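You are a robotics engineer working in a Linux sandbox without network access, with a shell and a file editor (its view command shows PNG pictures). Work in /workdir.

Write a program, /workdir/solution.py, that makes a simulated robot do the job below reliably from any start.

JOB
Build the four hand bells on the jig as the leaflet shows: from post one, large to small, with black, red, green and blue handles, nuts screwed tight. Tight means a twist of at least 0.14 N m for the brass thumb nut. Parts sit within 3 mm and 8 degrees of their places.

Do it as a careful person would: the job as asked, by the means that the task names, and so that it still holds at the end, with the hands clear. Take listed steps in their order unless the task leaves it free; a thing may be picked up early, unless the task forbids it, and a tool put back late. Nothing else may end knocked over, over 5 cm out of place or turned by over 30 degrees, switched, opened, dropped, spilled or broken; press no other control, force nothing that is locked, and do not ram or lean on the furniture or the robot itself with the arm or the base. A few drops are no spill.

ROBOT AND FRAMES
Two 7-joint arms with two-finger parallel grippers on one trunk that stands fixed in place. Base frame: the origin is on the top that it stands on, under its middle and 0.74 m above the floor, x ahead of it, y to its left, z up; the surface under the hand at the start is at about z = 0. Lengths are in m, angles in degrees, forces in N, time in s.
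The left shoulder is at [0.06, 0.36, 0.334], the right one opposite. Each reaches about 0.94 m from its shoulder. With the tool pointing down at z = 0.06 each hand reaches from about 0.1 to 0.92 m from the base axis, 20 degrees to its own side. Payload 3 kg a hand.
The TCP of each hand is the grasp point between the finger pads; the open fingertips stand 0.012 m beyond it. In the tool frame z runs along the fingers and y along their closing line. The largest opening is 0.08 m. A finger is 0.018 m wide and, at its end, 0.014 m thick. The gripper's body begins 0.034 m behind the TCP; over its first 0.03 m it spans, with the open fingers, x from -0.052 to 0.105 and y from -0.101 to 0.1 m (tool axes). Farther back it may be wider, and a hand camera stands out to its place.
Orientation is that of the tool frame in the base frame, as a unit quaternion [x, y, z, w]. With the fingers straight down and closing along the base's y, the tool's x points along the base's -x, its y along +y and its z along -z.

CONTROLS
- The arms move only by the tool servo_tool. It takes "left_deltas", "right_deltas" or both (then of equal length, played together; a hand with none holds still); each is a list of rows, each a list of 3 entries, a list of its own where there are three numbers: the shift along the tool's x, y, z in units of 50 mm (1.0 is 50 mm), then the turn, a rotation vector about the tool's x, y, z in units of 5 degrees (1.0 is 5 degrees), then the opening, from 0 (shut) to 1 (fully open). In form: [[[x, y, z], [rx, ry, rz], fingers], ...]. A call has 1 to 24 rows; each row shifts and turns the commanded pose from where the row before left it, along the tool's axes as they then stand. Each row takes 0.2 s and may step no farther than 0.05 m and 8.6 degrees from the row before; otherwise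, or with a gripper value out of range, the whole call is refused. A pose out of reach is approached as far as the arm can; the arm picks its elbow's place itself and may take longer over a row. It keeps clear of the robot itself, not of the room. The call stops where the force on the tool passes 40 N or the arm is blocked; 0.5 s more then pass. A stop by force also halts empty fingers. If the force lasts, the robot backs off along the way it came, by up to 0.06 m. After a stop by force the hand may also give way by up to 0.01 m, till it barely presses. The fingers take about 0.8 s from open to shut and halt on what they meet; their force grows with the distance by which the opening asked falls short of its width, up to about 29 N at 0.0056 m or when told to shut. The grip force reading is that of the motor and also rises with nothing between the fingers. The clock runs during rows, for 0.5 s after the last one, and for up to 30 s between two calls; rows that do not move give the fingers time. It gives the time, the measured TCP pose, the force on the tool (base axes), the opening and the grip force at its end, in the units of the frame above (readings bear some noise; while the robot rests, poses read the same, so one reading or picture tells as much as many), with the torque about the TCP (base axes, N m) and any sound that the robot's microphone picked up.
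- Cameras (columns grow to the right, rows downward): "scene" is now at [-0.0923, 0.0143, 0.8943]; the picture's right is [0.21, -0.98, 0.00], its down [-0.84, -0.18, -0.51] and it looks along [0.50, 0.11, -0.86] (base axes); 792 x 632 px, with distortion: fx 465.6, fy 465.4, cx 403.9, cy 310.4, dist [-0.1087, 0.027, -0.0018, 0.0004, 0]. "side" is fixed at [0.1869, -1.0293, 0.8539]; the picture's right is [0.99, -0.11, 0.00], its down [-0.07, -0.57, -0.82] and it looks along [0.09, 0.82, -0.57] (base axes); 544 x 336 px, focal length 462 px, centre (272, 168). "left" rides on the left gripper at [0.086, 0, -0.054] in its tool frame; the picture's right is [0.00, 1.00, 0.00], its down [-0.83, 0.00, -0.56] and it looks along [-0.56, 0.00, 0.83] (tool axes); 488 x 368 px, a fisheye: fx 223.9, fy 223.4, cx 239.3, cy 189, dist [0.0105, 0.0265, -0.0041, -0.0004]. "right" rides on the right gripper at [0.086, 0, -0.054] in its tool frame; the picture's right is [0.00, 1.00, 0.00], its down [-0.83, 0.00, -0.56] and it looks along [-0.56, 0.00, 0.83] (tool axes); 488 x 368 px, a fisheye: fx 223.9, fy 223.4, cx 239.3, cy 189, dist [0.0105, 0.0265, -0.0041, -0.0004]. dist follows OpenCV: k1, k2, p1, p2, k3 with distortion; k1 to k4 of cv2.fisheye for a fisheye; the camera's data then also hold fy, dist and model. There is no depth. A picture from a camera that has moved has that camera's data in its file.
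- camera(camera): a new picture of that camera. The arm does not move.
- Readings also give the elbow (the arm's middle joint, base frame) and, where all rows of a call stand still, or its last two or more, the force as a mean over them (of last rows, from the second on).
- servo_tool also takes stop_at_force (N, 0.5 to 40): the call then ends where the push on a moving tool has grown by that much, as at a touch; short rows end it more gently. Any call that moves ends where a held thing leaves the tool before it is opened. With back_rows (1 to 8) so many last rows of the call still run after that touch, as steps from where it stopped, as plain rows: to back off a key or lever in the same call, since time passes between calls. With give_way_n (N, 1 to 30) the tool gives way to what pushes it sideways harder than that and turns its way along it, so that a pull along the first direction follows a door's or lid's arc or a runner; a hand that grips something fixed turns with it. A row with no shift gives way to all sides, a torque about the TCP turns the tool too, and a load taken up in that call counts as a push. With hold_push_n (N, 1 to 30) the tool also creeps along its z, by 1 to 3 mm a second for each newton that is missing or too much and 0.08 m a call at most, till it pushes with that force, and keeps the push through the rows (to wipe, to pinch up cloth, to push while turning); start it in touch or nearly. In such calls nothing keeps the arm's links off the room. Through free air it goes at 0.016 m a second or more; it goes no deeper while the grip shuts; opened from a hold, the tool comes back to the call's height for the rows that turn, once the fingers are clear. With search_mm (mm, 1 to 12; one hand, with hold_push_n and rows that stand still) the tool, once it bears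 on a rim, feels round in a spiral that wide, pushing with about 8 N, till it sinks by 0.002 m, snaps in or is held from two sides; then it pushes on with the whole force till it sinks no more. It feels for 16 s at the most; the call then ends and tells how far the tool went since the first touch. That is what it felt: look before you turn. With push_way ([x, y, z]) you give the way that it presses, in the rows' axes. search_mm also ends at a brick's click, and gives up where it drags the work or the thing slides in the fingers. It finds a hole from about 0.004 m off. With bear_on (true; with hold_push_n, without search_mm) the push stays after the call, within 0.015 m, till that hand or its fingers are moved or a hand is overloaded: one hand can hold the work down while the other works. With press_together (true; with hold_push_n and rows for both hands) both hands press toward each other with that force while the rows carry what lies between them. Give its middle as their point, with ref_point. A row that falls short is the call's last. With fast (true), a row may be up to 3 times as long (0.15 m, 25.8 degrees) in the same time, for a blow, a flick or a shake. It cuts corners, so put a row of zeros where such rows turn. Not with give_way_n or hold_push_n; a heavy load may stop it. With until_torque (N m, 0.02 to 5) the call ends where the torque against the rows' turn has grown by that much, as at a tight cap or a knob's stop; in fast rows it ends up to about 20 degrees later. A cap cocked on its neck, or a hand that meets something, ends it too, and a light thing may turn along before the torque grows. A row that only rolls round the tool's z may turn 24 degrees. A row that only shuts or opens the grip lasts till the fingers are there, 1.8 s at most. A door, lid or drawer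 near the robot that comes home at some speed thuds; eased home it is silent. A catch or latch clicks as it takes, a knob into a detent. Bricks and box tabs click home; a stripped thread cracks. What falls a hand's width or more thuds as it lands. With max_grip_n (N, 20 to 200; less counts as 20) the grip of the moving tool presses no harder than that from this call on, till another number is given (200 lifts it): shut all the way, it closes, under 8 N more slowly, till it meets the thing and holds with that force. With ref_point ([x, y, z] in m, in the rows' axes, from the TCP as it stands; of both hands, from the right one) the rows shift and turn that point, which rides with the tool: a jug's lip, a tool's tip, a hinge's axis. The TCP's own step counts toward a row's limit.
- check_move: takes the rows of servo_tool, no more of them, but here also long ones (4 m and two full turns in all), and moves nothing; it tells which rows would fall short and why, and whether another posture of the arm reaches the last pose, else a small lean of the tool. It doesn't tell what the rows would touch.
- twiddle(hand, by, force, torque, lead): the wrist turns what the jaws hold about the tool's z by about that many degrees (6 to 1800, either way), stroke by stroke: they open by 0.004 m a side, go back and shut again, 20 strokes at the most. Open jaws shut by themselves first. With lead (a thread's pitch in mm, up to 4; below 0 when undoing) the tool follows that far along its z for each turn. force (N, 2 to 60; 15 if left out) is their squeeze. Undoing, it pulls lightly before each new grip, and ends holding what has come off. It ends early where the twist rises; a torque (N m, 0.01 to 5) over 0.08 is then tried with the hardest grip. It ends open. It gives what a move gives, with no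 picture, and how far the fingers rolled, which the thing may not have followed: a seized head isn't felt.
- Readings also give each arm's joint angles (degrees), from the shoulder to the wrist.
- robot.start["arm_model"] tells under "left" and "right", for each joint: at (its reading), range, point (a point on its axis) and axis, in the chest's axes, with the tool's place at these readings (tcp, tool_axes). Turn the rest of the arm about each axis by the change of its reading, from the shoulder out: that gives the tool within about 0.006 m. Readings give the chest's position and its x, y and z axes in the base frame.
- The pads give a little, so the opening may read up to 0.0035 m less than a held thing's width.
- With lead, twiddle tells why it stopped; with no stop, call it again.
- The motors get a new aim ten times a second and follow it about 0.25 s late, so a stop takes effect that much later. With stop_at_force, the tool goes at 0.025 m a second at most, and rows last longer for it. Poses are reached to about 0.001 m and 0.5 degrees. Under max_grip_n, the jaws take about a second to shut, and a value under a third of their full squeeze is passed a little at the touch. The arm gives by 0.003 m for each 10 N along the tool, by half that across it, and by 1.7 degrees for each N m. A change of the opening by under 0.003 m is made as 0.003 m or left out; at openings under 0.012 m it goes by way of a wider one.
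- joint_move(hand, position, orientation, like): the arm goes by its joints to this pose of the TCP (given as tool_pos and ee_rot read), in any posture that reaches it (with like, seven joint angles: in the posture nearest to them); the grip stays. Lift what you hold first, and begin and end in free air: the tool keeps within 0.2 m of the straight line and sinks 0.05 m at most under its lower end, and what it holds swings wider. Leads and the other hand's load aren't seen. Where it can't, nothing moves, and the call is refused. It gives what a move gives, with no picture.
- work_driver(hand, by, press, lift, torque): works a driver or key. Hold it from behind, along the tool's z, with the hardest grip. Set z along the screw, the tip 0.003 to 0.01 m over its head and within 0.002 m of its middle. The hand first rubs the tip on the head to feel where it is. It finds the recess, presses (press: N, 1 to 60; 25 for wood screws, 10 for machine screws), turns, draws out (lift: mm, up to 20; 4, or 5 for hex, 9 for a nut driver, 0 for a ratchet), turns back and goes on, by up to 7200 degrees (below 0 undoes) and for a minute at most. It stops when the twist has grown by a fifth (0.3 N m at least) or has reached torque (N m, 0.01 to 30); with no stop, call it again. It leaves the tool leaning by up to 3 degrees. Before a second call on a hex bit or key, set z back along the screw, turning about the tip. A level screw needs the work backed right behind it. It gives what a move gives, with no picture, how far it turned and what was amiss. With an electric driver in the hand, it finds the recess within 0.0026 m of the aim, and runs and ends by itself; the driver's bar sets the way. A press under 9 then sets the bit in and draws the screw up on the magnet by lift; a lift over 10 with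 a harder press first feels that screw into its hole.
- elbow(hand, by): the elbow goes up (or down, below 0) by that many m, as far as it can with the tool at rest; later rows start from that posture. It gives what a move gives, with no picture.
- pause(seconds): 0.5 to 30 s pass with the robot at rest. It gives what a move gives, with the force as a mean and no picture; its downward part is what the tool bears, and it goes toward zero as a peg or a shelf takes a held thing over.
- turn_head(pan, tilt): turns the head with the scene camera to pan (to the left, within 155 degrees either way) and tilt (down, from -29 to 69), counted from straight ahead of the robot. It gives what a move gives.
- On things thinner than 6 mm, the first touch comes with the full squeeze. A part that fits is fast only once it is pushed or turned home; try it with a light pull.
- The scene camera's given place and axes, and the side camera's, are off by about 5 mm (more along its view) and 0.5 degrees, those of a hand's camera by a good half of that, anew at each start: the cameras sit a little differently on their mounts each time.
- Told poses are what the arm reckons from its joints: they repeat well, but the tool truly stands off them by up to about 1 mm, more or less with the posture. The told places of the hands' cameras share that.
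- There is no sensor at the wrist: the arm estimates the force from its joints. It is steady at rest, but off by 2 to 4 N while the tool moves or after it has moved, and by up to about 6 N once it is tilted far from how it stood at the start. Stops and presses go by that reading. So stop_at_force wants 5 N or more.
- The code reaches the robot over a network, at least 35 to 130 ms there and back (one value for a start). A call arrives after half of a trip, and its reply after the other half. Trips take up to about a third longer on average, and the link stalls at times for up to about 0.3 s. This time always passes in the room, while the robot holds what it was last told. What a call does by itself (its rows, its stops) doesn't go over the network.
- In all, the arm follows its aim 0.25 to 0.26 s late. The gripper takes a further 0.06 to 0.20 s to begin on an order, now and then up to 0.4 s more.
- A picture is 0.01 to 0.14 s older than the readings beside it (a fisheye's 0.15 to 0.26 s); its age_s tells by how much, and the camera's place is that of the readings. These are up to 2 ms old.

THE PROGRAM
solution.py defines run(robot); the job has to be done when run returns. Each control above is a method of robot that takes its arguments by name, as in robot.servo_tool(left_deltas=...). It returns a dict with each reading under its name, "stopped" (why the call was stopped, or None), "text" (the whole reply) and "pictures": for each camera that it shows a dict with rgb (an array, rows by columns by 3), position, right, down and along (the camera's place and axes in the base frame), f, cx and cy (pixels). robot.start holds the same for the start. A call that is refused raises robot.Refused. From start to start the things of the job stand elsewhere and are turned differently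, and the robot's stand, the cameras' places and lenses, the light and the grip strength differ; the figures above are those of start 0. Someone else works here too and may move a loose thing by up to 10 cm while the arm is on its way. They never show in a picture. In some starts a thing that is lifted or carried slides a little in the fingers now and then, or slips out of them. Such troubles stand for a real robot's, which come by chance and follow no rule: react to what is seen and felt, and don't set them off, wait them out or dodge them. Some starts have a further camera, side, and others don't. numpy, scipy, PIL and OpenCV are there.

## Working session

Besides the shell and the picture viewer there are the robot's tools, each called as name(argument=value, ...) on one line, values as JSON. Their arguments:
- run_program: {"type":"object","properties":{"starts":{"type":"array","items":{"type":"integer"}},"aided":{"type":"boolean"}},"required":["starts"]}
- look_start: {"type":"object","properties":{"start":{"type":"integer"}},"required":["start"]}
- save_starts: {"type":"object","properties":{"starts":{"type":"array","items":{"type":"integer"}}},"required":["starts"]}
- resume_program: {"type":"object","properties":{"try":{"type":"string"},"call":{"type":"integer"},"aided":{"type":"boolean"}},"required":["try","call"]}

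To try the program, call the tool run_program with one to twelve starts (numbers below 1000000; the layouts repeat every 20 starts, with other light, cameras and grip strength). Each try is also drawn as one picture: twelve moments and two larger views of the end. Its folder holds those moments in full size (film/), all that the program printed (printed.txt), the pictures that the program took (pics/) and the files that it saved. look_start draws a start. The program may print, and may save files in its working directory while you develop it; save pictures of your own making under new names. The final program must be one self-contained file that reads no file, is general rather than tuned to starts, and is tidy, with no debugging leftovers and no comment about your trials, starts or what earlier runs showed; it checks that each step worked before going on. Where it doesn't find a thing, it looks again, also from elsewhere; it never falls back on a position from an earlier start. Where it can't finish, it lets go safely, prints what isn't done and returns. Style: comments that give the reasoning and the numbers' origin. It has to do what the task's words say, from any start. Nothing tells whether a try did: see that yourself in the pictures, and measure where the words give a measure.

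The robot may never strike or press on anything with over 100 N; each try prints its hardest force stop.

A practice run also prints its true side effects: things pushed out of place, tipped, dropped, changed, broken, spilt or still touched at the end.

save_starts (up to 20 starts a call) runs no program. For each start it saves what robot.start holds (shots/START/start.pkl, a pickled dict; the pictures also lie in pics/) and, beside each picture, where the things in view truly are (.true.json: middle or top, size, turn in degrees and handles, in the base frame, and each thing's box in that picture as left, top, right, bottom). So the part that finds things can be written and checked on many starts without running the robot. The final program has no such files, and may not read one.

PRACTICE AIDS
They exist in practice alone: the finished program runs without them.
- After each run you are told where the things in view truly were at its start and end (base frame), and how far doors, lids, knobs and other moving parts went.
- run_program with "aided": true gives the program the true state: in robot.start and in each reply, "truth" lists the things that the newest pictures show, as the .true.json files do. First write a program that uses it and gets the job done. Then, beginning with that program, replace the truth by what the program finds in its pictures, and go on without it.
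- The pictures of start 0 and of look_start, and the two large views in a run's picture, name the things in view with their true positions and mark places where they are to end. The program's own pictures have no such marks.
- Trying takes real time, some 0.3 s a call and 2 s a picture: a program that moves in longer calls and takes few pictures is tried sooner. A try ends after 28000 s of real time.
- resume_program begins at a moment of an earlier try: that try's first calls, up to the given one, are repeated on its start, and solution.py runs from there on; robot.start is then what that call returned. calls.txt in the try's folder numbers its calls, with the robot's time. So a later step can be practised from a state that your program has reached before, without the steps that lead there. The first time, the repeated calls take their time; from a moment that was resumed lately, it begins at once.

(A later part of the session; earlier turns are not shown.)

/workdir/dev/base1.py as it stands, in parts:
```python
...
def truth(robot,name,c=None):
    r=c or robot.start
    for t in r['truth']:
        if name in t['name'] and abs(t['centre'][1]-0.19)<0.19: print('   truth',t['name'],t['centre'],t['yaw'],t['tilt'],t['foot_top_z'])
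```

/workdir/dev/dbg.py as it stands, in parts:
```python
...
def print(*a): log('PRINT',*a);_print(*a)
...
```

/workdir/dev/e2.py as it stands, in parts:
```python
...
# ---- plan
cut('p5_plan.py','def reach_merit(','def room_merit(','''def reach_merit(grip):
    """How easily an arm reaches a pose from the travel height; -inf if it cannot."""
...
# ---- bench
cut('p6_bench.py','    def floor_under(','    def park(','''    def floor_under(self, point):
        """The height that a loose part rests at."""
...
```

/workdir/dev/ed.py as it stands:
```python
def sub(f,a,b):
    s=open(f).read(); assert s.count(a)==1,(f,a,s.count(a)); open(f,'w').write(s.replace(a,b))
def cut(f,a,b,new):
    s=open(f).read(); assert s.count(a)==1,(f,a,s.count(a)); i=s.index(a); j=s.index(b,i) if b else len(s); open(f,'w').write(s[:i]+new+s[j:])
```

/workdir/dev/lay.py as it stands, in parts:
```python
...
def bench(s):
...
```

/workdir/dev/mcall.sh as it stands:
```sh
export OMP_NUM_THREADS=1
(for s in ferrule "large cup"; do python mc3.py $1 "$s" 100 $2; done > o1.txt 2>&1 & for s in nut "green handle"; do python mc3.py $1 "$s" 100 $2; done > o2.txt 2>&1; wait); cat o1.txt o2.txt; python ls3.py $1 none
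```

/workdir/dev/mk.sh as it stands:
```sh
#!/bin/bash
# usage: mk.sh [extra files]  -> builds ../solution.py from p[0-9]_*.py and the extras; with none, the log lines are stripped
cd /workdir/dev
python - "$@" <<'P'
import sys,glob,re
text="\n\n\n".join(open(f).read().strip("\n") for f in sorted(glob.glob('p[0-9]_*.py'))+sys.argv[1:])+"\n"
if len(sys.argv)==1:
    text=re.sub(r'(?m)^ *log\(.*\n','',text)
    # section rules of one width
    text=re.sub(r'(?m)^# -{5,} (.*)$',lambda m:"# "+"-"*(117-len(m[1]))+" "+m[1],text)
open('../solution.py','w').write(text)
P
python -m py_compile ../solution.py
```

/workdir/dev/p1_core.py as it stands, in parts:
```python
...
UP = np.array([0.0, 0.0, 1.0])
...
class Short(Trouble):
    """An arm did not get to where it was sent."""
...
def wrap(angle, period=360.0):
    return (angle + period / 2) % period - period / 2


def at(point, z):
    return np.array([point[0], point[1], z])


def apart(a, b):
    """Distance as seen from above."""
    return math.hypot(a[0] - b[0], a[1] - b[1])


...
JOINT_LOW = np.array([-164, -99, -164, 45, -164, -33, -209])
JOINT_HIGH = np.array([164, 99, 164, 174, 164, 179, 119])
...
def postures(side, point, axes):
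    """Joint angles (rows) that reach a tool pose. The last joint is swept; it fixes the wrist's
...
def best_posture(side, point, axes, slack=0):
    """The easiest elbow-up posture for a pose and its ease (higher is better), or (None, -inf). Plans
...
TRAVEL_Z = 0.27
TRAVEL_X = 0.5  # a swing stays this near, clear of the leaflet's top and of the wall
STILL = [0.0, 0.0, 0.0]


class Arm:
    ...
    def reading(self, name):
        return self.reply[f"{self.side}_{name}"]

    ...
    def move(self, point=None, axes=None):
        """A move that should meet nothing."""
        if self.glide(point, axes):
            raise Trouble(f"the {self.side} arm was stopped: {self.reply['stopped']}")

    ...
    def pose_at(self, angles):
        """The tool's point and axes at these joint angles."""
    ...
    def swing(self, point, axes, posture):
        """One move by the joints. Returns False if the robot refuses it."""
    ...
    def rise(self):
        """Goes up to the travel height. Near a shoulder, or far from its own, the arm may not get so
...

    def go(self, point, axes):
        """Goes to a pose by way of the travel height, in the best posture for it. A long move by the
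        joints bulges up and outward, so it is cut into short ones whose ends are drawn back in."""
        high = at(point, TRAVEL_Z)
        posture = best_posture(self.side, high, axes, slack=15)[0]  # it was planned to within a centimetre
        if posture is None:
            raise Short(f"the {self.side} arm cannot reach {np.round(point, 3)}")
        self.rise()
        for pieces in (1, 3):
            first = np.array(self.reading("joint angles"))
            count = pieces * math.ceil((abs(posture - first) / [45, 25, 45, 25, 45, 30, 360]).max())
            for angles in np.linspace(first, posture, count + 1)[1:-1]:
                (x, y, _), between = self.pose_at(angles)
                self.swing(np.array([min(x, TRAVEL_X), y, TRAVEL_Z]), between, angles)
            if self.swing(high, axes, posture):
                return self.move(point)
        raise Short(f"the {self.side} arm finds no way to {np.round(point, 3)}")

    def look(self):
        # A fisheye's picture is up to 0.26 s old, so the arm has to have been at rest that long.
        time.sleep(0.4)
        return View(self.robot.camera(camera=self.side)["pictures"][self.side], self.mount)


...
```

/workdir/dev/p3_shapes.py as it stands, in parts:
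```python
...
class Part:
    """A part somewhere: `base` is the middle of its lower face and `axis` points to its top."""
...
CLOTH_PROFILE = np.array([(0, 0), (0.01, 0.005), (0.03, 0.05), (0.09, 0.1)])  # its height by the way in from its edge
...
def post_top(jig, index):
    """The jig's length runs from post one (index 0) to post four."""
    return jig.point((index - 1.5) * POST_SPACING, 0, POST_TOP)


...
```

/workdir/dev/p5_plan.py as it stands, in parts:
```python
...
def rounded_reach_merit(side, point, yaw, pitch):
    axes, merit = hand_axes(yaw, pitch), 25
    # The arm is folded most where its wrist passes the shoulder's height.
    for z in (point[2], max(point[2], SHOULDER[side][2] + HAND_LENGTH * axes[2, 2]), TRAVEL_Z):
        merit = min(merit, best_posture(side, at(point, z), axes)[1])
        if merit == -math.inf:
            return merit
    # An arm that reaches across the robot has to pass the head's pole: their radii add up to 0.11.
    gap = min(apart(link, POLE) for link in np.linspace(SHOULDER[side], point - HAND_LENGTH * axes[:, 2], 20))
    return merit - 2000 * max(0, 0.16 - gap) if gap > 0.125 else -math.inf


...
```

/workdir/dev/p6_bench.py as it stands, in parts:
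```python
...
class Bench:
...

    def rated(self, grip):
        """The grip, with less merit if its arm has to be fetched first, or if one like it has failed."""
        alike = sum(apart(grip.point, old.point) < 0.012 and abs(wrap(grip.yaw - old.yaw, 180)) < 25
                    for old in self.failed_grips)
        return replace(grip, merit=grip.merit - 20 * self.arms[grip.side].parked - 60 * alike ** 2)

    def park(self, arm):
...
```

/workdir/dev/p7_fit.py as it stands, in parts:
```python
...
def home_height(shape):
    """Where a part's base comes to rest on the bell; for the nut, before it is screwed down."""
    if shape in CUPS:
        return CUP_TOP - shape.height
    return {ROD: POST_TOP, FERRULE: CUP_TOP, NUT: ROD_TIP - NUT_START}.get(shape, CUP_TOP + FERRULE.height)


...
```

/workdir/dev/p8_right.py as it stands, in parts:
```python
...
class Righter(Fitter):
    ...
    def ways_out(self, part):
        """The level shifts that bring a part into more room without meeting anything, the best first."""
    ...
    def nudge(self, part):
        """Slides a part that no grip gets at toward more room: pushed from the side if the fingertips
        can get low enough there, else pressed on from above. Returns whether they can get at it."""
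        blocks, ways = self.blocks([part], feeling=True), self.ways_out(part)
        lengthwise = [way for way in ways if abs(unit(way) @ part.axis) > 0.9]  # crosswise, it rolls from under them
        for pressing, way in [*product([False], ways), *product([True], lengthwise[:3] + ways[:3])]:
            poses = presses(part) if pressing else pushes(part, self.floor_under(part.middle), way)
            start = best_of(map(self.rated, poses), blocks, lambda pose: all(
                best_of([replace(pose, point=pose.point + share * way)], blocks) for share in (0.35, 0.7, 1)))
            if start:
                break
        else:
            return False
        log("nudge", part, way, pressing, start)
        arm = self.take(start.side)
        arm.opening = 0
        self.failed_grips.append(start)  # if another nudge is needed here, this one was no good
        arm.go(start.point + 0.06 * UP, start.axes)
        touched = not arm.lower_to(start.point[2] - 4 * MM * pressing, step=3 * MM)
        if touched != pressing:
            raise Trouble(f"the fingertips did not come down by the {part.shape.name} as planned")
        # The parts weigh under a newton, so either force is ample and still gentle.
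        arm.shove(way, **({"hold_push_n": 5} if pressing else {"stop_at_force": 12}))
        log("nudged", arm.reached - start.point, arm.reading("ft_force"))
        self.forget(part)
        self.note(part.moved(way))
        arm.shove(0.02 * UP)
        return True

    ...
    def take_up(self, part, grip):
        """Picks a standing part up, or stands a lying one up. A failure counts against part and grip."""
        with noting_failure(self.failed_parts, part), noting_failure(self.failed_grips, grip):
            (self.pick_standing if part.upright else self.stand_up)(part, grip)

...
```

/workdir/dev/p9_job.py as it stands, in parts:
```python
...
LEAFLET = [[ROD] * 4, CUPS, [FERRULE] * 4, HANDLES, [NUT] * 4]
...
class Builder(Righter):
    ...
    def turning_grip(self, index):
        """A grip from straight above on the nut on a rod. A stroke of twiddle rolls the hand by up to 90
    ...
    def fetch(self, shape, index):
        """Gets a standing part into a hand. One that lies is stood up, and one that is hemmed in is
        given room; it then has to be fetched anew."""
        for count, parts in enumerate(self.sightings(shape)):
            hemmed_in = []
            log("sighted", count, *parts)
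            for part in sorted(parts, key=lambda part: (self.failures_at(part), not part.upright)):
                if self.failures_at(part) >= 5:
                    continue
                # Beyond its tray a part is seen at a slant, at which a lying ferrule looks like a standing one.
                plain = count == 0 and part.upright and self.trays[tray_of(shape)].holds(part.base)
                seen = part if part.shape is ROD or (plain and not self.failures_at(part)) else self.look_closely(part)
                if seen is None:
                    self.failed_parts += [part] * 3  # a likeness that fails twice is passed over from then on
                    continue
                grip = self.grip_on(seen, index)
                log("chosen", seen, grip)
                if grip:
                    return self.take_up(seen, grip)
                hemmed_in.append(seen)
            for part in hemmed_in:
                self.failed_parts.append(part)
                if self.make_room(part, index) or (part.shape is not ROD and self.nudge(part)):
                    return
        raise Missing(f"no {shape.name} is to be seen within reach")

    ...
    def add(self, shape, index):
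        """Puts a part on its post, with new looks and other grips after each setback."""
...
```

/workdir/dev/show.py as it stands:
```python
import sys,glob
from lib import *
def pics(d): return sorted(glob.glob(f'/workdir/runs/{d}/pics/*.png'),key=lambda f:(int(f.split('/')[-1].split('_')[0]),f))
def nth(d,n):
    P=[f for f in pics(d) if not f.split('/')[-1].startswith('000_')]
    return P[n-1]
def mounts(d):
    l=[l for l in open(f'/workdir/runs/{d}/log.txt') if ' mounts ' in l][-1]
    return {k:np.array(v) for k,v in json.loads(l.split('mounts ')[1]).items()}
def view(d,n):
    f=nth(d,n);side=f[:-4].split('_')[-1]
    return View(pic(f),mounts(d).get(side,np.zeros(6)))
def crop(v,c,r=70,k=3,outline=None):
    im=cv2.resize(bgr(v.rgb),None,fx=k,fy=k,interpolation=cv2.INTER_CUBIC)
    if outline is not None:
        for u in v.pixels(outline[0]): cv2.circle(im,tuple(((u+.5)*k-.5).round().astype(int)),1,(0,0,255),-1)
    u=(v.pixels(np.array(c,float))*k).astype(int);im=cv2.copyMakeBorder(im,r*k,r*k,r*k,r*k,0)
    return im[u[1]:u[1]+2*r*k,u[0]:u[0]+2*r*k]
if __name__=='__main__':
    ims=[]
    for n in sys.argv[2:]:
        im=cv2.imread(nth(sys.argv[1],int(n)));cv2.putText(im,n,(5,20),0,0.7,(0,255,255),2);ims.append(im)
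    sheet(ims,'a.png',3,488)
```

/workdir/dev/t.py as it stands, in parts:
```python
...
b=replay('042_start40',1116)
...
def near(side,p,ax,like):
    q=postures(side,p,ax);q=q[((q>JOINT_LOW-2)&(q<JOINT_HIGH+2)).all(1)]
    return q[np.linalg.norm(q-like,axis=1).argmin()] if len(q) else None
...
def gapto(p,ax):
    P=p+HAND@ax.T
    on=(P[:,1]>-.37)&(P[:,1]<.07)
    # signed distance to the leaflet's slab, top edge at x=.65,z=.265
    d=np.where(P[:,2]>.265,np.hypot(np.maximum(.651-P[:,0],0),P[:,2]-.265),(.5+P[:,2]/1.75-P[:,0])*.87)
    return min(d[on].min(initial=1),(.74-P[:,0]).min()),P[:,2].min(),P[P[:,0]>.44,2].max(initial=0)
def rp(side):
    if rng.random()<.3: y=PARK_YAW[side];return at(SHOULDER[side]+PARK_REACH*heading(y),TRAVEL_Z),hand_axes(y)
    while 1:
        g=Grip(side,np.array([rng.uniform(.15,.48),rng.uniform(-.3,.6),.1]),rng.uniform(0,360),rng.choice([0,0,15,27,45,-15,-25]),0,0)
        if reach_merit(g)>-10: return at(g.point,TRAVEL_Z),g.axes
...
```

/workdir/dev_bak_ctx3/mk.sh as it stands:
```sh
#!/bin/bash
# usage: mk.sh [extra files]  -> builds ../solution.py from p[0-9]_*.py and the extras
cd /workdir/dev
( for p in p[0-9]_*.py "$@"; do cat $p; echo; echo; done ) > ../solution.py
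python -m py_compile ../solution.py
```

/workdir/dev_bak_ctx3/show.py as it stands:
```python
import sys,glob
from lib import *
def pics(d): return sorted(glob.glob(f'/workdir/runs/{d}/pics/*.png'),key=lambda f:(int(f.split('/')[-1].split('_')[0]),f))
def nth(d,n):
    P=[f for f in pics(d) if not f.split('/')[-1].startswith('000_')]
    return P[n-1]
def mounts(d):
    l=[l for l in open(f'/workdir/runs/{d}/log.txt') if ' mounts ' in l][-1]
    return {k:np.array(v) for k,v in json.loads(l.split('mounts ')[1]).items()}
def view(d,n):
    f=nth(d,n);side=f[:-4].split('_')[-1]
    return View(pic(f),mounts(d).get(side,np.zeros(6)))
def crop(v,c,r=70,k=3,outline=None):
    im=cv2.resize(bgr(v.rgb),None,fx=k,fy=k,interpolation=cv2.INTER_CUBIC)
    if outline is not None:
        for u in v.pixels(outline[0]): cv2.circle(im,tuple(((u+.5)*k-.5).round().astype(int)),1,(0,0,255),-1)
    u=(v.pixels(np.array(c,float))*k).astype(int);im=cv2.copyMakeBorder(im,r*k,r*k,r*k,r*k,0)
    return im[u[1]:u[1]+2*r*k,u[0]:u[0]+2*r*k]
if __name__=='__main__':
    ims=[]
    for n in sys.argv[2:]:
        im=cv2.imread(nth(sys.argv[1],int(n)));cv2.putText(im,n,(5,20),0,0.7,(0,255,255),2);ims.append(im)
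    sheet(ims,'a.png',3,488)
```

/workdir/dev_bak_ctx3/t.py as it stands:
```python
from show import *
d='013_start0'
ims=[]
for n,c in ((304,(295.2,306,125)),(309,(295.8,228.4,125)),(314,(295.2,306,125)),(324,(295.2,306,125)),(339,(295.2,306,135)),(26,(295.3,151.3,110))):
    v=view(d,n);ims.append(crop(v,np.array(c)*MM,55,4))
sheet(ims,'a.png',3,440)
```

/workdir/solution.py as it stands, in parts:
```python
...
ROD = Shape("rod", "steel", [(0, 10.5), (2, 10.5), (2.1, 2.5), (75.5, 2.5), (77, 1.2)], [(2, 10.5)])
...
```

```bash
cd /workdir/dev; python - <<'E'
s=open('t.py').read()
s=s[:s.index('pairs=')]+'''pairs=[(s,rp(s),rp(s)) for s in ('left','right')*500]
ST=np.array([45,25,45,25,45,30,360])
for mode in ('old','x2','len','rec'):
    R=[];N=0
    for side,(p0,a0),(p1,a1) in pairs:
        arm=b.arms[side];q0=best_posture(side,p0,a0,15)[0];q1=best_posture(side,p1,a1,15)[0]
        if q0 is None or q1 is None: continue
        count=max(1,math.ceil((abs(q1-q0)/ST).max()));Q=[q0]
        P=np.array([arm.pose_at(a)[0] for a in np.linspace(q0,q1,9)])
        if mode=='x2' and P[:,0].max()>.53: count*=2
        if mode=='len': count=max(count,math.ceil(np.linalg.norm(np.diff(P,axis=0),axis=1).sum()/.3))
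        if mode=='rec':
            def way(u,w,depth):
                m=(u+w)/2;p,ax=arm.pose_at(m);dr=np.array([min(p[0],.5),p[1],.27])
                if depth==0 or (np.linalg.norm(p-dr)<.025 and (abs(u-w)<=ST*1.5).all()): return []
                q=near(side,dr,ax,m)
                return [] if q is None else way(u,q,depth-1)+[q]+way(q,w,depth-1)
            Q+=way(q0,q1,4)
        else:
          for a in np.linspace(q0,q1,count+1)[1:-1]:
            p,ax=arm.pose_at(a)
            q=near(side,np.array([min(p[0],.5),p[1],.27]),ax,a)
            if q is not None: Q.append(q)
        Q.append(q1);N+=len(Q)-1
        G=np.array([gapto(*arm.pose_at(a)) for u,w in zip(Q,Q[1:]) for a in np.linspace(u,w,7)[1:-1]])
        R.append((G[:,0].min(),G[:,1].min(),G[:,2].max(),abs(np.diff(Q,axis=0))[:,:6].max()))
    R=np.array(R)
    print(mode,round(N/len(R),2),'gap',np.quantile(R[:,0],[0,.003,.01,.03,.1])*1e3,'low',np.quantile(R[:,1],[0,.003,.03])*1e3,'high',np.quantile(R[:,2],[.97,.997,1])*1e3,'jump',np.quantile(R[:,3],[.9,.99,1]))
'''
open('t.py','w').write(s)
E
time python t.py
```

```text
old 2.92 gap [-15.86   6.36  15.86  34.67  53.59] low [153.51 197.43 226.96] high [577.89 607.82 629.  ] jump [ 55.03  74.69 101.61]
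x2 4.22 gap [ 5.46 19.04 32.12 40.69 60.47] low [ 72.97 193.4  226.96] high [573.94 594.37 607.8 ] jump [ 48.27  67.06 108.18]
len 3.57 gap [-0.1  20.06 26.01 39.09 58.96] low [106.4  185.55 227.01] high [573.58 594.37 625.49] jump [47.93 69.03 95.71]
rec 2.9 gap [ 6.8  30.47 34.22 46.14 62.76] low [214.55 221.33 230.08] high [573.62 580.81 583.98] jump [59.82 65.9  67.42]
real	0m24.149s
user	0m24.118s
sys	0m0.131s
```

```bash
cd /workdir/dev; python - <<'E'
from ed import *
cut('p1_core.py','''    def go(self, point, axes):
''','''    def look(self):''','''    def stages(self, first, last, fineness, depth=4):
        """The poses and postures to pass between two postures. A move by the joints bulges up and
        outward, so it is halved, and its middle drawn back in, till the bulge and the steps are small."""
        middle = (first + last) / 2
        point, axes = self.pose_at(middle)
        farthest = max(TRAVEL_X, (self.pose_at(first)[0][0] + self.pose_at(last)[0][0]) / 2)
        drawn = np.array([min(point[0], farthest), point[1], TRAVEL_Z])
        q = postures(self.side, drawn, axes)
        q = q[((q >= JOINT_LOW) & (q <= JOINT_HIGH)).all(1)]
        small = np.linalg.norm(point - drawn) < 0.025 and (fineness * abs(last - first) < LONGEST_SWING).all()
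        if small or not depth or not len(q):
            return []
        posture = q[np.linalg.norm(q - middle, axis=1).argmin()]
        return [*self.stages(first, posture, fineness, depth - 1), (drawn, axes, posture),
                *self.stages(posture, last, fineness, depth - 1)]

    def go(self, point, axes):
        """Goes to a pose by way of the travel height, in the best posture for it."""
        high = at(point, TRAVEL_Z)
        posture = best_posture(self.side, high, axes, slack=15)[0]  # it was planned to within a centimetre
        if posture is None:
            raise Short(f"the {self.side} arm cannot reach {np.round(point, 3)}")
        self.rise()
        for fineness in (1, 4):  # short swings get round the robot itself where a long one is refused
            for stage in self.stages(np.array(self.reading("joint angles")), posture, fineness):
                self.swing(*stage)
            if self.swing(high, axes, posture):
                return self.move(point)
        raise Short(f"the {self.side} arm finds no way to {np.round(point, 3)}")

''')
sub('p1_core.py','''STILL = [0.0, 0.0, 0.0]
''','''LONGEST_SWING = np.array([65, 40, 65, 40, 65, 45, math.inf])  # of each joint; the last only rolls the hand
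STILL = [0.0, 0.0, 0.0]
''')
sub('p5_plan.py','''if gap > 0.125 else -math.inf''','''if gap > 0.11 else -math.inf''')
sub('p6_bench.py','''    def rated(self, grip):
        """The grip, with less merit if its arm has to be fetched first, or if one like it has failed."""
        alike = sum(apart(grip.point, old.point) < 0.012 and abs(wrap(grip.yaw - old.yaw, 180)) < 25
                    for old in self.failed_grips)
        return replace(grip, merit=grip.merit - 20 * self.arms[grip.side].parked - 60 * alike ** 2)
''','''    def failures_like(self, grip):
        return sum(apart(grip.point, old.point) < 0.012 and abs(wrap(grip.yaw - old.yaw, 180)) < 25
                   for old in self.failed_grips)

    def rated(self, grip):
        """The grip, with less merit if its arm has to be fetched first, or if one like it has failed."""
        penalty = 20 * self.arms[grip.side].parked + 60 * self.failures_like(grip) ** 2
        return replace(grip, merit=grip.merit - penalty)
''')
sub('p9_job.py','''                if grip:
                    return self.take_up(seen, grip)
''','''                if grip and self.failures_like(grip) < 2:
                    return self.take_up(seen, grip)
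''')
E
sed -n '/def make_room/,$p' p8_right.py | head -8
cat > t2.py <<'E'
from lay import *
from rep import FakeRobot
import time
print(sorted(int(x.split('/')[-1]) for x in glob.glob('/workdir/shots/*')))
seen=set()
for s in range(20):
    b,T=bench(s)
    key=(round(b.jig.centre[0],3),round(b.jig.centre[1],3),round(b.jig.yaw)%180)
    if key in seen: continue
    seen.add(key)
    out=[]
    for i in range(4):
        b.bells=[[Part(LEAFLET[k][j],at(post_top(b.jig,j),home_height(LEAFLET[k][j])),UP) for k in range(5)] for j in range(4)]
        try: g=b.turning_grip(i);t=f"{g.side[0]}{g.merit:.0f}"
        except Trouble: t='NONE'
        out.append(f"({post_top(b.jig,i)[0]*1e3:.0f},{post_top(b.jig,i)[1]*1e3:.0f}){t}")
    print(s,key,*out)
E
python t2.py
```

```text
    def make_room(self, part, index):
        """Moves a cup or handle away that keeps the hand from a part. Returns whether there was one."""
        near = sorted((other for parts in self.loose.values() for other in parts
                       if other is not part and other.upright and other.shape in CUPS + HANDLES
                       and apart(other.middle, part.middle) < 0.16),
                      key=lambda other: apart(other.middle, part.middle))
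        if not near or not self.grip_on(part, index, near):
            return False
[0, 1, 2, 3, 4, 5, 6, 7, 8, 9, 10, 11, 12, 13, 14, 15, 16, 17, 18, 19]
0 (np.float64(0.295), np.float64(0.19), 90) (295,307)r345 (295,229)r345 (295,151)r345 (295,73)l345
3 (np.float64(0.273), np.float64(0.18), 89) (275,297)r345 (274,219)r345 (272,141)r345 (271,63)l345
6 (np.float64(0.247), np.float64(0.184), 66) (295,291)r345 (263,220)r345 (231,148)r345 (199,77)r345
8 (np.float64(0.233), np.float64(0.096), 105) (263,-17)l345 (243,58)r345 (223,134)r345 (203,209)r333
10 (np.float64(0.225), np.float64(0.089), 116) (174,194)r305 (208,124)r345 (242,54)r345 (276,-16)l345
13 (np.float64(0.213), np.float64(0.096), 57) (277,194)r345 (234,129)r345 (192,63)r345 (149,-2)l335
14 (np.float64(0.217), np.float64(0.185), 87) (211,68)r345 (215,146)r345 (219,224)r345 (223,302)r168
15 (np.float64(0.248), np.float64(0.097), 106) (280,-15)l345 (259,60)l345 (237,134)r345 (216,209)r345
16 (np.float64(0.214), np.float64(0.103), 130) (289,13)l345 (239,73)r345 (189,133)r345 (139,193)r267
17 (np.float64(0.331), np.float64(0.193), 90) (331,76)l345 (331,154)r345 (331,232)r345 (331,310)r345
18 (np.float64(0.26), np.float64(0.201), 85) (250,84)r345 (257,162)r345 (263,240)r345 (270,318)r225
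```

```bash
cd /workdir/dev; python - <<'E'
from ed import *
sub('p9_job.py','''                if grip and self.failures_like(grip) < 2:
                    return self.take_up(seen, grip)
                hemmed_in.append(seen)
''','''                if grip:
                    # Where even the best grip has failed twice, something unseen may be in its way.
                    if self.failures_like(grip) < 2 or not self.nudge(seen):
                        self.take_up(seen, grip)
                    return
                hemmed_in.append(seen)
''')
sub('p9_job.py','''or (part.shape is not ROD and self.nudge(part)):''','''or self.nudge(part):''')
sub('p8_right.py','''        blocks, ways = self.blocks([part], feeling=True), self.ways_out(part)
''','''        if part.shape is ROD:  # it stands in its holder
            return False
        blocks, ways = self.blocks([part], feeling=True), self.ways_out(part)
''')
E
./mk.sh; awk 'length>120' ../solution.py; python lint.py 2>&1 | tail; rm benches.pkl; time bash mcall.sh d c 2>&1 | tail -30
```

```text
unused local genexpr .0
unused local genexpr .0
unused local genexpr .0
unused local turning_grip point
unused local turning_grip width
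unused local genexpr .0
unused local genexpr .0
unused globals {'cup_shape', 'HANDLE_PROFILE', 'run'}
unused methods []
unknown self attrs set()
ferrule 92s base:[1, 0, 0] clutter:[8, 0, 1] jig:[18, 1, 1] open:[13, 0, 0] plate:[8, 1, 1] pole:[1, 1, 1] tray:[40, 4, 0]
large cup 39s base:[0, 1, 0] clutter:[6, 1, 0] jig:[11, 1, 0] open:[13, 1, 0] plate:[7, 1, 0] tray:[57, 1, 0]
nut 201s clutter:[3, 2, 2] jig:[14, 1, 0] open:[12, 0, 0] plate:[9, 1, 0] pole:[3, 0, 0] tray:[49, 4, 0]
green handle 149s base:[1, 1, 2] clutter:[3, 2, 1] jig:[16, 1, 1] open:[13, 0, 0] plate:[2, 3, 0] pole:[2, 0, 0] tray:[49, 3, 0]
clutter none 53 37 green handle@(425.0,123.3,8.7)ax-118/88
jig none 56 30 green handle@(82.2,166.0,8.7)ax9/88
base none 59 38 green handle@(57.4,250.6,8.7)ax27/88
base none 85 29 green handle@(197.1,-334.7,8.7)ax162/88
clutter none 65 29 nut@(523.5,51.5,10.4)ax-136/90
clutter none 73 37 nut@(384.5,87.0,10.4)ax78/90
plate none 30 29 ferrule@(277.9,105.3,30.9)ax-103/90
jig none 39 38 ferrule@(312.5,216.4,0.0)
clutter none 47 35 ferrule@(550.2,-50.2,8.9)ax-63/90
pole none 87 35 ferrule@(49.4,-49.4,0.0)
real	5m54.439s
user	6m20.996s
sys	1m47.015s
```

```bash
cd /workdir/dev
./mk.sh dbg.py; grep -c "def stages" ../solution.py
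```

```text
1
```

run_program(starts=[76,60,53], aided=true)

```text
start 76: the program ran to its end; ended at 2386 s after 997 calls; force stops 0; side effects: none; picture: runs/046_start76/film.png
truly, at the start (base frame, m): hand bell jig middle [0.214, 0.103, 0.035], turned 130.0 degrees; clapper rod middle [0.43, 0.47, 0.078], turned -90.0 degrees; bell cup middle [0.35, 0.32, 0.031], turned -109.0 degrees; copper ferrule middle [0.301, -0.14, 0.011], turned 127.0 degrees; black bell handle middle [0.421, -0.181, 0.032], turned -24.0 degrees; clapper rod middle [0.43, 0.42, 0.078], turned -90.0 degrees; bell cup middle [0.238, 0.463, 0.029], turned -95.0 degrees; copper ferrule middle [0.333, -0.185, 0.011], turned -70.0 degrees; red bell handle middle [0.402, -0.093, 0.026], turned 120.0 degrees; clapper rod middle [0.43, 0.37, 0.078], turned -90.0 degrees; bell cup middle [0.375, 0.41, 0.027], turned 19.0 degrees; copper ferrule middle [0.287, -0.27, 0.011], turned 151.0 degrees; green bell handle middle [0.284, -0.35, 0.026], turned -131.0 degrees; clapper rod middle [0.43, 0.32, 0.078], turned -90.0 degrees; bell cup middle [0.241, 0.327, 0.025], turned 135.0 degrees; copper ferrule middle [0.342, -0.288, 0.011], turned 123.0 degrees
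truly, at the end (base frame, m): hand bell jig middle [0.214, 0.103, 0.035], turned 130.0 degrees; clapper rod middle [0.139, 0.193, 0.102], turned -145.0 degrees; bell cup middle [0.289, 0.014, 0.05], turned -82.0 degrees; copper ferrule middle [0.239, 0.073, 0.08], turned 109.0 degrees; black bell handle middle [0.287, 0.013, 0.111], turned 4.0 degrees; clapper rod middle [0.189, 0.133, 0.102], turned -53.0 degrees; bell cup middle [0.239, 0.073, 0.052], turned -56.0 degrees; copper ferrule middle [0.289, 0.013, 0.08], turned -82.0 degrees; red bell handle middle [0.239, 0.072, 0.111], turned -172.0 degrees; clapper rod middle [0.239, 0.073, 0.102], turned 35.0 degrees; bell cup middle [0.189, 0.133, 0.054], turned -75.0 degrees; copper ferrule middle [0.189, 0.133, 0.08], turned 126.0 degrees; green bell handle middle [0.189, 0.133, 0.111], turned -172.0 degrees; clapper rod middle [0.288, 0.013, 0.102], turned -145.0 degrees; bell cup middle [0.14, 0.193, 0.056], turned 152.0 degrees; copper ferrule middle [0.14, 0.194, 0.08], turned 93.0 degrees
Setback: the fingers closed to 0.0 mm on the ferrule
All four bells are built and their nuts are tight.

start 60: the program ran to its end; ended at 2402 s after 994 calls; force stops 0; side effects: none; picture: runs/046_start60/film.png
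truly, at the start (base frame, m): hand bell jig middle [0.295, 0.19, 0.035], turned -90.0 degrees; clapper rod middle [0.43, 0.57, 0.078], turned -90.0 degrees; bell cup middle [0.35, 0.447, 0.031], turned 90.0 degrees; copper ferrule middle [0.301, -0.051, 0.011], turned -50.0 degrees; black bell handle middle [0.232, -0.25, 0.026], turned 118.0 degrees; clapper rod middle [0.43, 0.52, 0.078], turned -90.0 degrees; bell cup middle [0.28, 0.526, 0.029], turned 17.0 degrees; copper ferrule middle [0.355, -0.078, 0.011], turned -146.0 degrees; red bell handle middle [0.41, -0.063, 0.032], turned -92.0 degrees; clapper rod middle [0.43, 0.47, 0.078], turned -90.0 degrees; bell cup middle [0.35, 0.543, 0.027], turned 90.0 degrees; copper ferrule middle [0.305, -0.131, 0.011], turned -7.0 degrees; green bell handle middle [0.369, -0.211, 0.032], turned 7.0 degrees; clapper rod middle [0.43, 0.42, 0.078], turned -90.0 degrees; bell cup middle [0.235, 0.421, 0.025], turned 58.0 degrees; copper ferrule middle [0.204, -0.189, 0.005], turned -171.0 degrees
truly, at the end (base frame, m): hand bell jig middle [0.295, 0.19, 0.035], turned -90.0 degrees; clapper rod middle [0.295, 0.073, 0.102], turned -95.0 degrees; bell cup middle [0.295, 0.308, 0.05], turned -1.0 degrees; black bell handle middle [0.294, 0.308, 0.111], turned 27.0 degrees; clapper rod middle [0.295, 0.151, 0.102], turned 175.0 degrees; bell cup middle [0.296, 0.229, 0.052], turned -95.0 degrees; copper ferrule middle [0.295, 0.307, 0.08], turned -66.0 degrees; red bell handle middle [0.295, 0.23, 0.111], turned 109.0 degrees; clapper rod middle [0.295, 0.229, 0.102], turned -4.0 degrees; bell cup middle [0.295, 0.151, 0.054], turned 160.0 degrees; copper ferrule middle [0.295, 0.228, 0.08], turned 146.0 degrees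; green bell handle middle [0.294, 0.151, 0.111], turned 140.0 degrees; clapper rod middle [0.295, 0.307, 0.102], turned -5.0 degrees; bell cup middle [0.295, 0.073, 0.056], turned 4.0 degrees; blue bell handle middle [0.295, 0.073, 0.111], turned 163.0 degrees; brass thumb nut middle [0.295, 0.073, 0.149], turned -24.0 degrees
All four bells are built and their nuts are tight.

start 53: the program ran to its end; ended at 2609 s after 1098 calls; force stops 0; side effects: none; picture: runs/046_start53/film.png
truly, at the start (base frame, m): hand bell jig middle [0.213, 0.096, 0.035], turned -123.0 degrees; clapper rod middle [0.428, 0.468, 0.078], turned -91.0 degrees; bell cup middle [0.347, 0.346, 0.031], turned 89.0 degrees; copper ferrule middle [0.325, -0.144, 0.011], turned 90.0 degrees; black bell handle middle [0.332, -0.351, 0.026], turned 121.0 degrees; clapper rod middle [0.428, 0.418, 0.078], turned -91.0 degrees; bell cup middle [0.271, 0.472, 0.029], turned -33.0 degrees; copper ferrule middle [0.325, -0.196, 0.011], turned 90.0 degrees; red bell handle middle [0.424, -0.095, 0.026], turned -38.0 degrees; clapper rod middle [0.427, 0.368, 0.078], turned -91.0 degrees; bell cup middle [0.348, 0.442, 0.027], turned 89.0 degrees; copper ferrule middle [0.335, -0.282, 0.011], turned -72.0 degrees; green bell handle middle [0.42, -0.325, 0.032], turned -5.0 degrees; clapper rod middle [0.426, 0.318, 0.078], turned -91.0 degrees; bell cup middle [0.257, 0.348, 0.025], turned 89.0 degrees; copper ferrule middle [0.269, -0.248, 0.011], turned 64.0 degrees
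truly, at the end (base frame, m): hand bell jig middle [0.213, 0.096, 0.035], turned -123.0 degrees; clapper rod middle [0.15, -0.002, 0.102], turned -127.0 degrees; bell cup middle [0.277, 0.195, 0.05], turned 83.0 degrees; copper ferrule middle [0.15, -0.003, 0.08], turned -39.0 degrees; black bell handle middle [0.276, 0.195, 0.111], turned -75.0 degrees; clapper rod middle [0.192, 0.063, 0.102], turned -38.0 degrees; bell cup middle [0.234, 0.129, 0.052], turned -159.0 degrees; copper ferrule middle [0.192, 0.063, 0.08], turned 31.0 degrees; red bell handle middle [0.233, 0.128, 0.111], turned -50.0 degrees; clapper rod middle [0.234, 0.129, 0.102], turned -38.0 degrees; bell cup middle [0.192, 0.064, 0.054], turned -91.0 degrees; copper ferrule middle [0.233, 0.128, 0.08], turned -139.0 degrees; green bell handle middle [0.191, 0.063, 0.111], turned -63.0 degrees; clapper rod middle [0.276, 0.195, 0.102], turned -37.0 degrees; bell cup middle [0.15, -0.002, 0.057], turned 76.0 degrees; copper ferrule middle [0.276, 0.194, 0.08], turned -137.0 degrees
All four bells are built and their nuts are tight.
```

```bash
cd /workdir/dev; grep -a -B5 -A9 "closed to 0.0" /workdir/runs/046_start76/log.txt | grep -av touch | cut -c1-200; for r in 76 60 53; do echo $r $(grep -ac REFUSED /workdir/runs/046_start$r/log.txt) $(grep -c joint_move /workdir/runs/046_start$r/calls.txt) $(grep -a cpu /workdir/runs/046_start$r/log.txt); done; grep -c joint_move /workdir/runs/042_start{47,50,56}/calls.txt; grep -a "HARD\|SOUND" /workdir/runs/046_*/log.txt | cut -c14-170 | head
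```

```text
c415 p68 sighted 0 ferrule@(341.4,-287.2,6.0)
c415 p68 chosen ferrule@(341.4,-287.2,6.0) <r (341.4,-287.2,21.4) y210 p-15 o12 m103>
c418 p68 hover <r (341.4,-287.2,21.4) y210 p-15 o12 m103>
c419 p69 recognise ferrule@(341.4,-287.2,6.0) ferrule@(340.9,-287.0,6.0) 0.6461 0.8198
c423 p69 gap ferrule@(340.9,-287.0,6.0) 0.0000 <r (340.9,-287.0,21.4) y210 p-15 o12 m103>
c424 p69 PRINT Setback: the fingers closed to 0.0 mm on the ferrule
c432 p71 tray 0.5355
c432 p71 stock (324.5,-221.0,0.0) 0.2000 black handle@(421.0,-180.0,6.0) blue handle@(246.0,-283.0,6.0) nut@(353.0,-141.1,16.4)ax76/90 nut@(221.1,-71.0,10.4)ax-74/90 nut@(253.9,-207.0,16.4)ax-94/90 re
c432 p71 sighted 0 ferrule@(348.4,-209.6,6.0)
c432 p71 chosen ferrule@(348.4,-209.6,6.0) <r (348.4,-209.6,19.5) y60 p0 o12 m103>
c435 p71 hover <r (348.4,-209.6,19.5) y60 p0 o12 m103>
c436 p72 recognise ferrule@(348.4,-209.6,6.0) ferrule@(348.9,-208.8,6.0) 0.6103 0.7731
c440 p72 gap ferrule@(348.9,-208.8,6.0) 0.0185 <r (348.9,-208.8,19.5) y60 p0 o12 m103>
c441 p72 pose <r (139.5,193.4,120.0) y75 p0 o12 m40>
c445 p73 aim 3 (139.4,193.0,147.0) (-0.6,1.7,0.0) 0.5619
76 0 241 c997 p149 cpu 268.4358
60 0 254 c994 p150 cpu 294.0108
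53 3 292 c1095 p160 cpu 301.4584
/workdir/runs/042_start47/calls.txt:329
/workdir/runs/042_start50/calls.txt:311
/workdir/runs/042_start56/calls.txt:292
```

```bash
cd /workdir/dev; cat > t.py <<'E'
import json,glob,numpy as np,re
for f in sorted(glob.glob('/workdir/runs/0[2-4]*/truth.jsonl')):
    d=f.split('/')[-2]
    L=open(f.replace('truth.jsonl','log.txt'),errors='ignore').read().split('\n')
    if not any(' jig (' in l for l in L): continue
    events={int(l.split()[1][1:]) for l in L if re.search(r' (gap|nudge|peck|set_down) ',l)}
    last={};out=[]
    for l in open(f):
        n,t=json.loads(l)
        now={}
        for x in t:
            now.setdefault(x['name']+(str(max(x['size'])) if 'cup' in x['name'] and x['tilt']==0 else ''),[]).append(np.array(x['centre']))
        for k,P in now.items():
            if k in last:
                m,Q=last[k]
                if not any(e in events for e in range(m,n)) and len(P)==len(Q):
                    for p in P:
                        dd=min(np.linalg.norm(p-q) for q in Q)
                        if dd>0.012 and (len(P)==4 or 'handle' in k or 'jig' in k or 'cup0' in k): out.append(f"p{m}-{n} {k} {dd*1e3:.0f}mm {p}")
                elif 'jig' in k and np.linalg.norm(P[0]-Q[0])>0.002: out.append(f"p{m}-{n} JIG {P[0]} {Q[0]}")
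            last[k]=(n,P)
    if out: print(d,out[:4])
E
python t.py; grep -a "not where it was seen" /workdir/runs/0[2-4]*/log.txt | cut -c14-120
```

```text
025_start4 ['p14-15 clapper rod 391mm [0.273 0.074 0.152]', 'p23-24 clapper rod 71mm [0.36  0.474 0.013]']
027_start0 ['p36-37 clapper rod 28mm [0.363 0.492 0.013]', 'p84-85 clapper rod 18mm [0.35  0.479 0.023]', 'p94-95 clapper rod 15mm [0.364 0.484 0.023]', 'p94-95 clapper rod 14mm [0.421 0.471 0.044]']
029_start14 ['p52-53 bell cup0.044 13mm [0.251 0.476 0.025]']
029_start7 ['p85-86 green bell handle 14mm [ 0.463 -0.276  0.01 ]', 'p101-102 green bell handle 14mm [ 0.457 -0.255  0.01 ]', 'p109-110 green bell handle 14mm [ 0.47  -0.248  0.01 ]', 'p122-123 green bell handle 16mm [ 0.477 -0.264  0.01 ]']
038_start35 ['p33-34 bell cup0.06 44mm [0.348 0.388 0.031]']
038_start38 ['p38-39 bell cup0.055 52mm [0.307 0.52  0.029]']
/023_start14/log.txt:c673 p109 PRINT the nut is not where it was seen; trying again
/027_start0/log.txt:c277 p45 PRINT the rod is not where it was seen; trying again
/027_start0/log.txt:c289 p48 PRINT the rod is not where it was seen; trying again
/032_start13/log.txt:c792 p115 PRINT the nut is not where it was seen; trying again
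/038_start35/log.txt:c199 p34 PRINT Setback: the largest cup is not where it was seen
/038_start38/log.txt:c257 p39 PRINT Setback: the large cup is not where it was seen
```

```bash
cd /workdir/dev; cat mk.sh; ./mk.sh; wc /workdir/solution.py; grep -n "log(" /workdir/solution.py | head; awk 'length>120' /workdir/solution.py | head; python lint.py 2>&1 | tail; ls /workdir
```

```text
#!/bin/bash
# usage: mk.sh [extra files]  -> builds ../solution.py from p[0-9]_*.py and the extras; with none, the log lines are stripped
cd /workdir/dev
python - "$@" <<'P'
import sys,glob,re
text="\n\n\n".join(open(f).read().strip("\n") for f in sorted(glob.glob('p[0-9]_*.py'))+sys.argv[1:])+"\n"
if len(sys.argv)==1:
    text=re.sub(r'(?m)^ *log\(.*\n','',text)
    # section rules of one width
    text=re.sub(r'(?m)^# -{5,} (.*)$',lambda m:"# "+"-"*(117-len(m[1]))+" "+m[1],text)
open('../solution.py','w').write(text)
P
python -m py_compile ../solution.py
  2194  14581 113710 /workdir/solution.py
210:        logs = np.log(cv2.GaussianBlur(self.rgb, (0, 0), 0.7) + 8)
1044:    return light > math.log(0.38)
unused local genexpr .0
unused local genexpr .0
unused local genexpr .0
unused local turning_grip point
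unused local turning_grip width
unused local genexpr .0
unused local genexpr .0
unused globals {'run', 'cup_shape', 'HANDLE_PROFILE'}
unused methods []
unknown self attrs set()
__pycache__
dev
dev_bak_ctx3
pics
runs
shots
solution.py
start0
```

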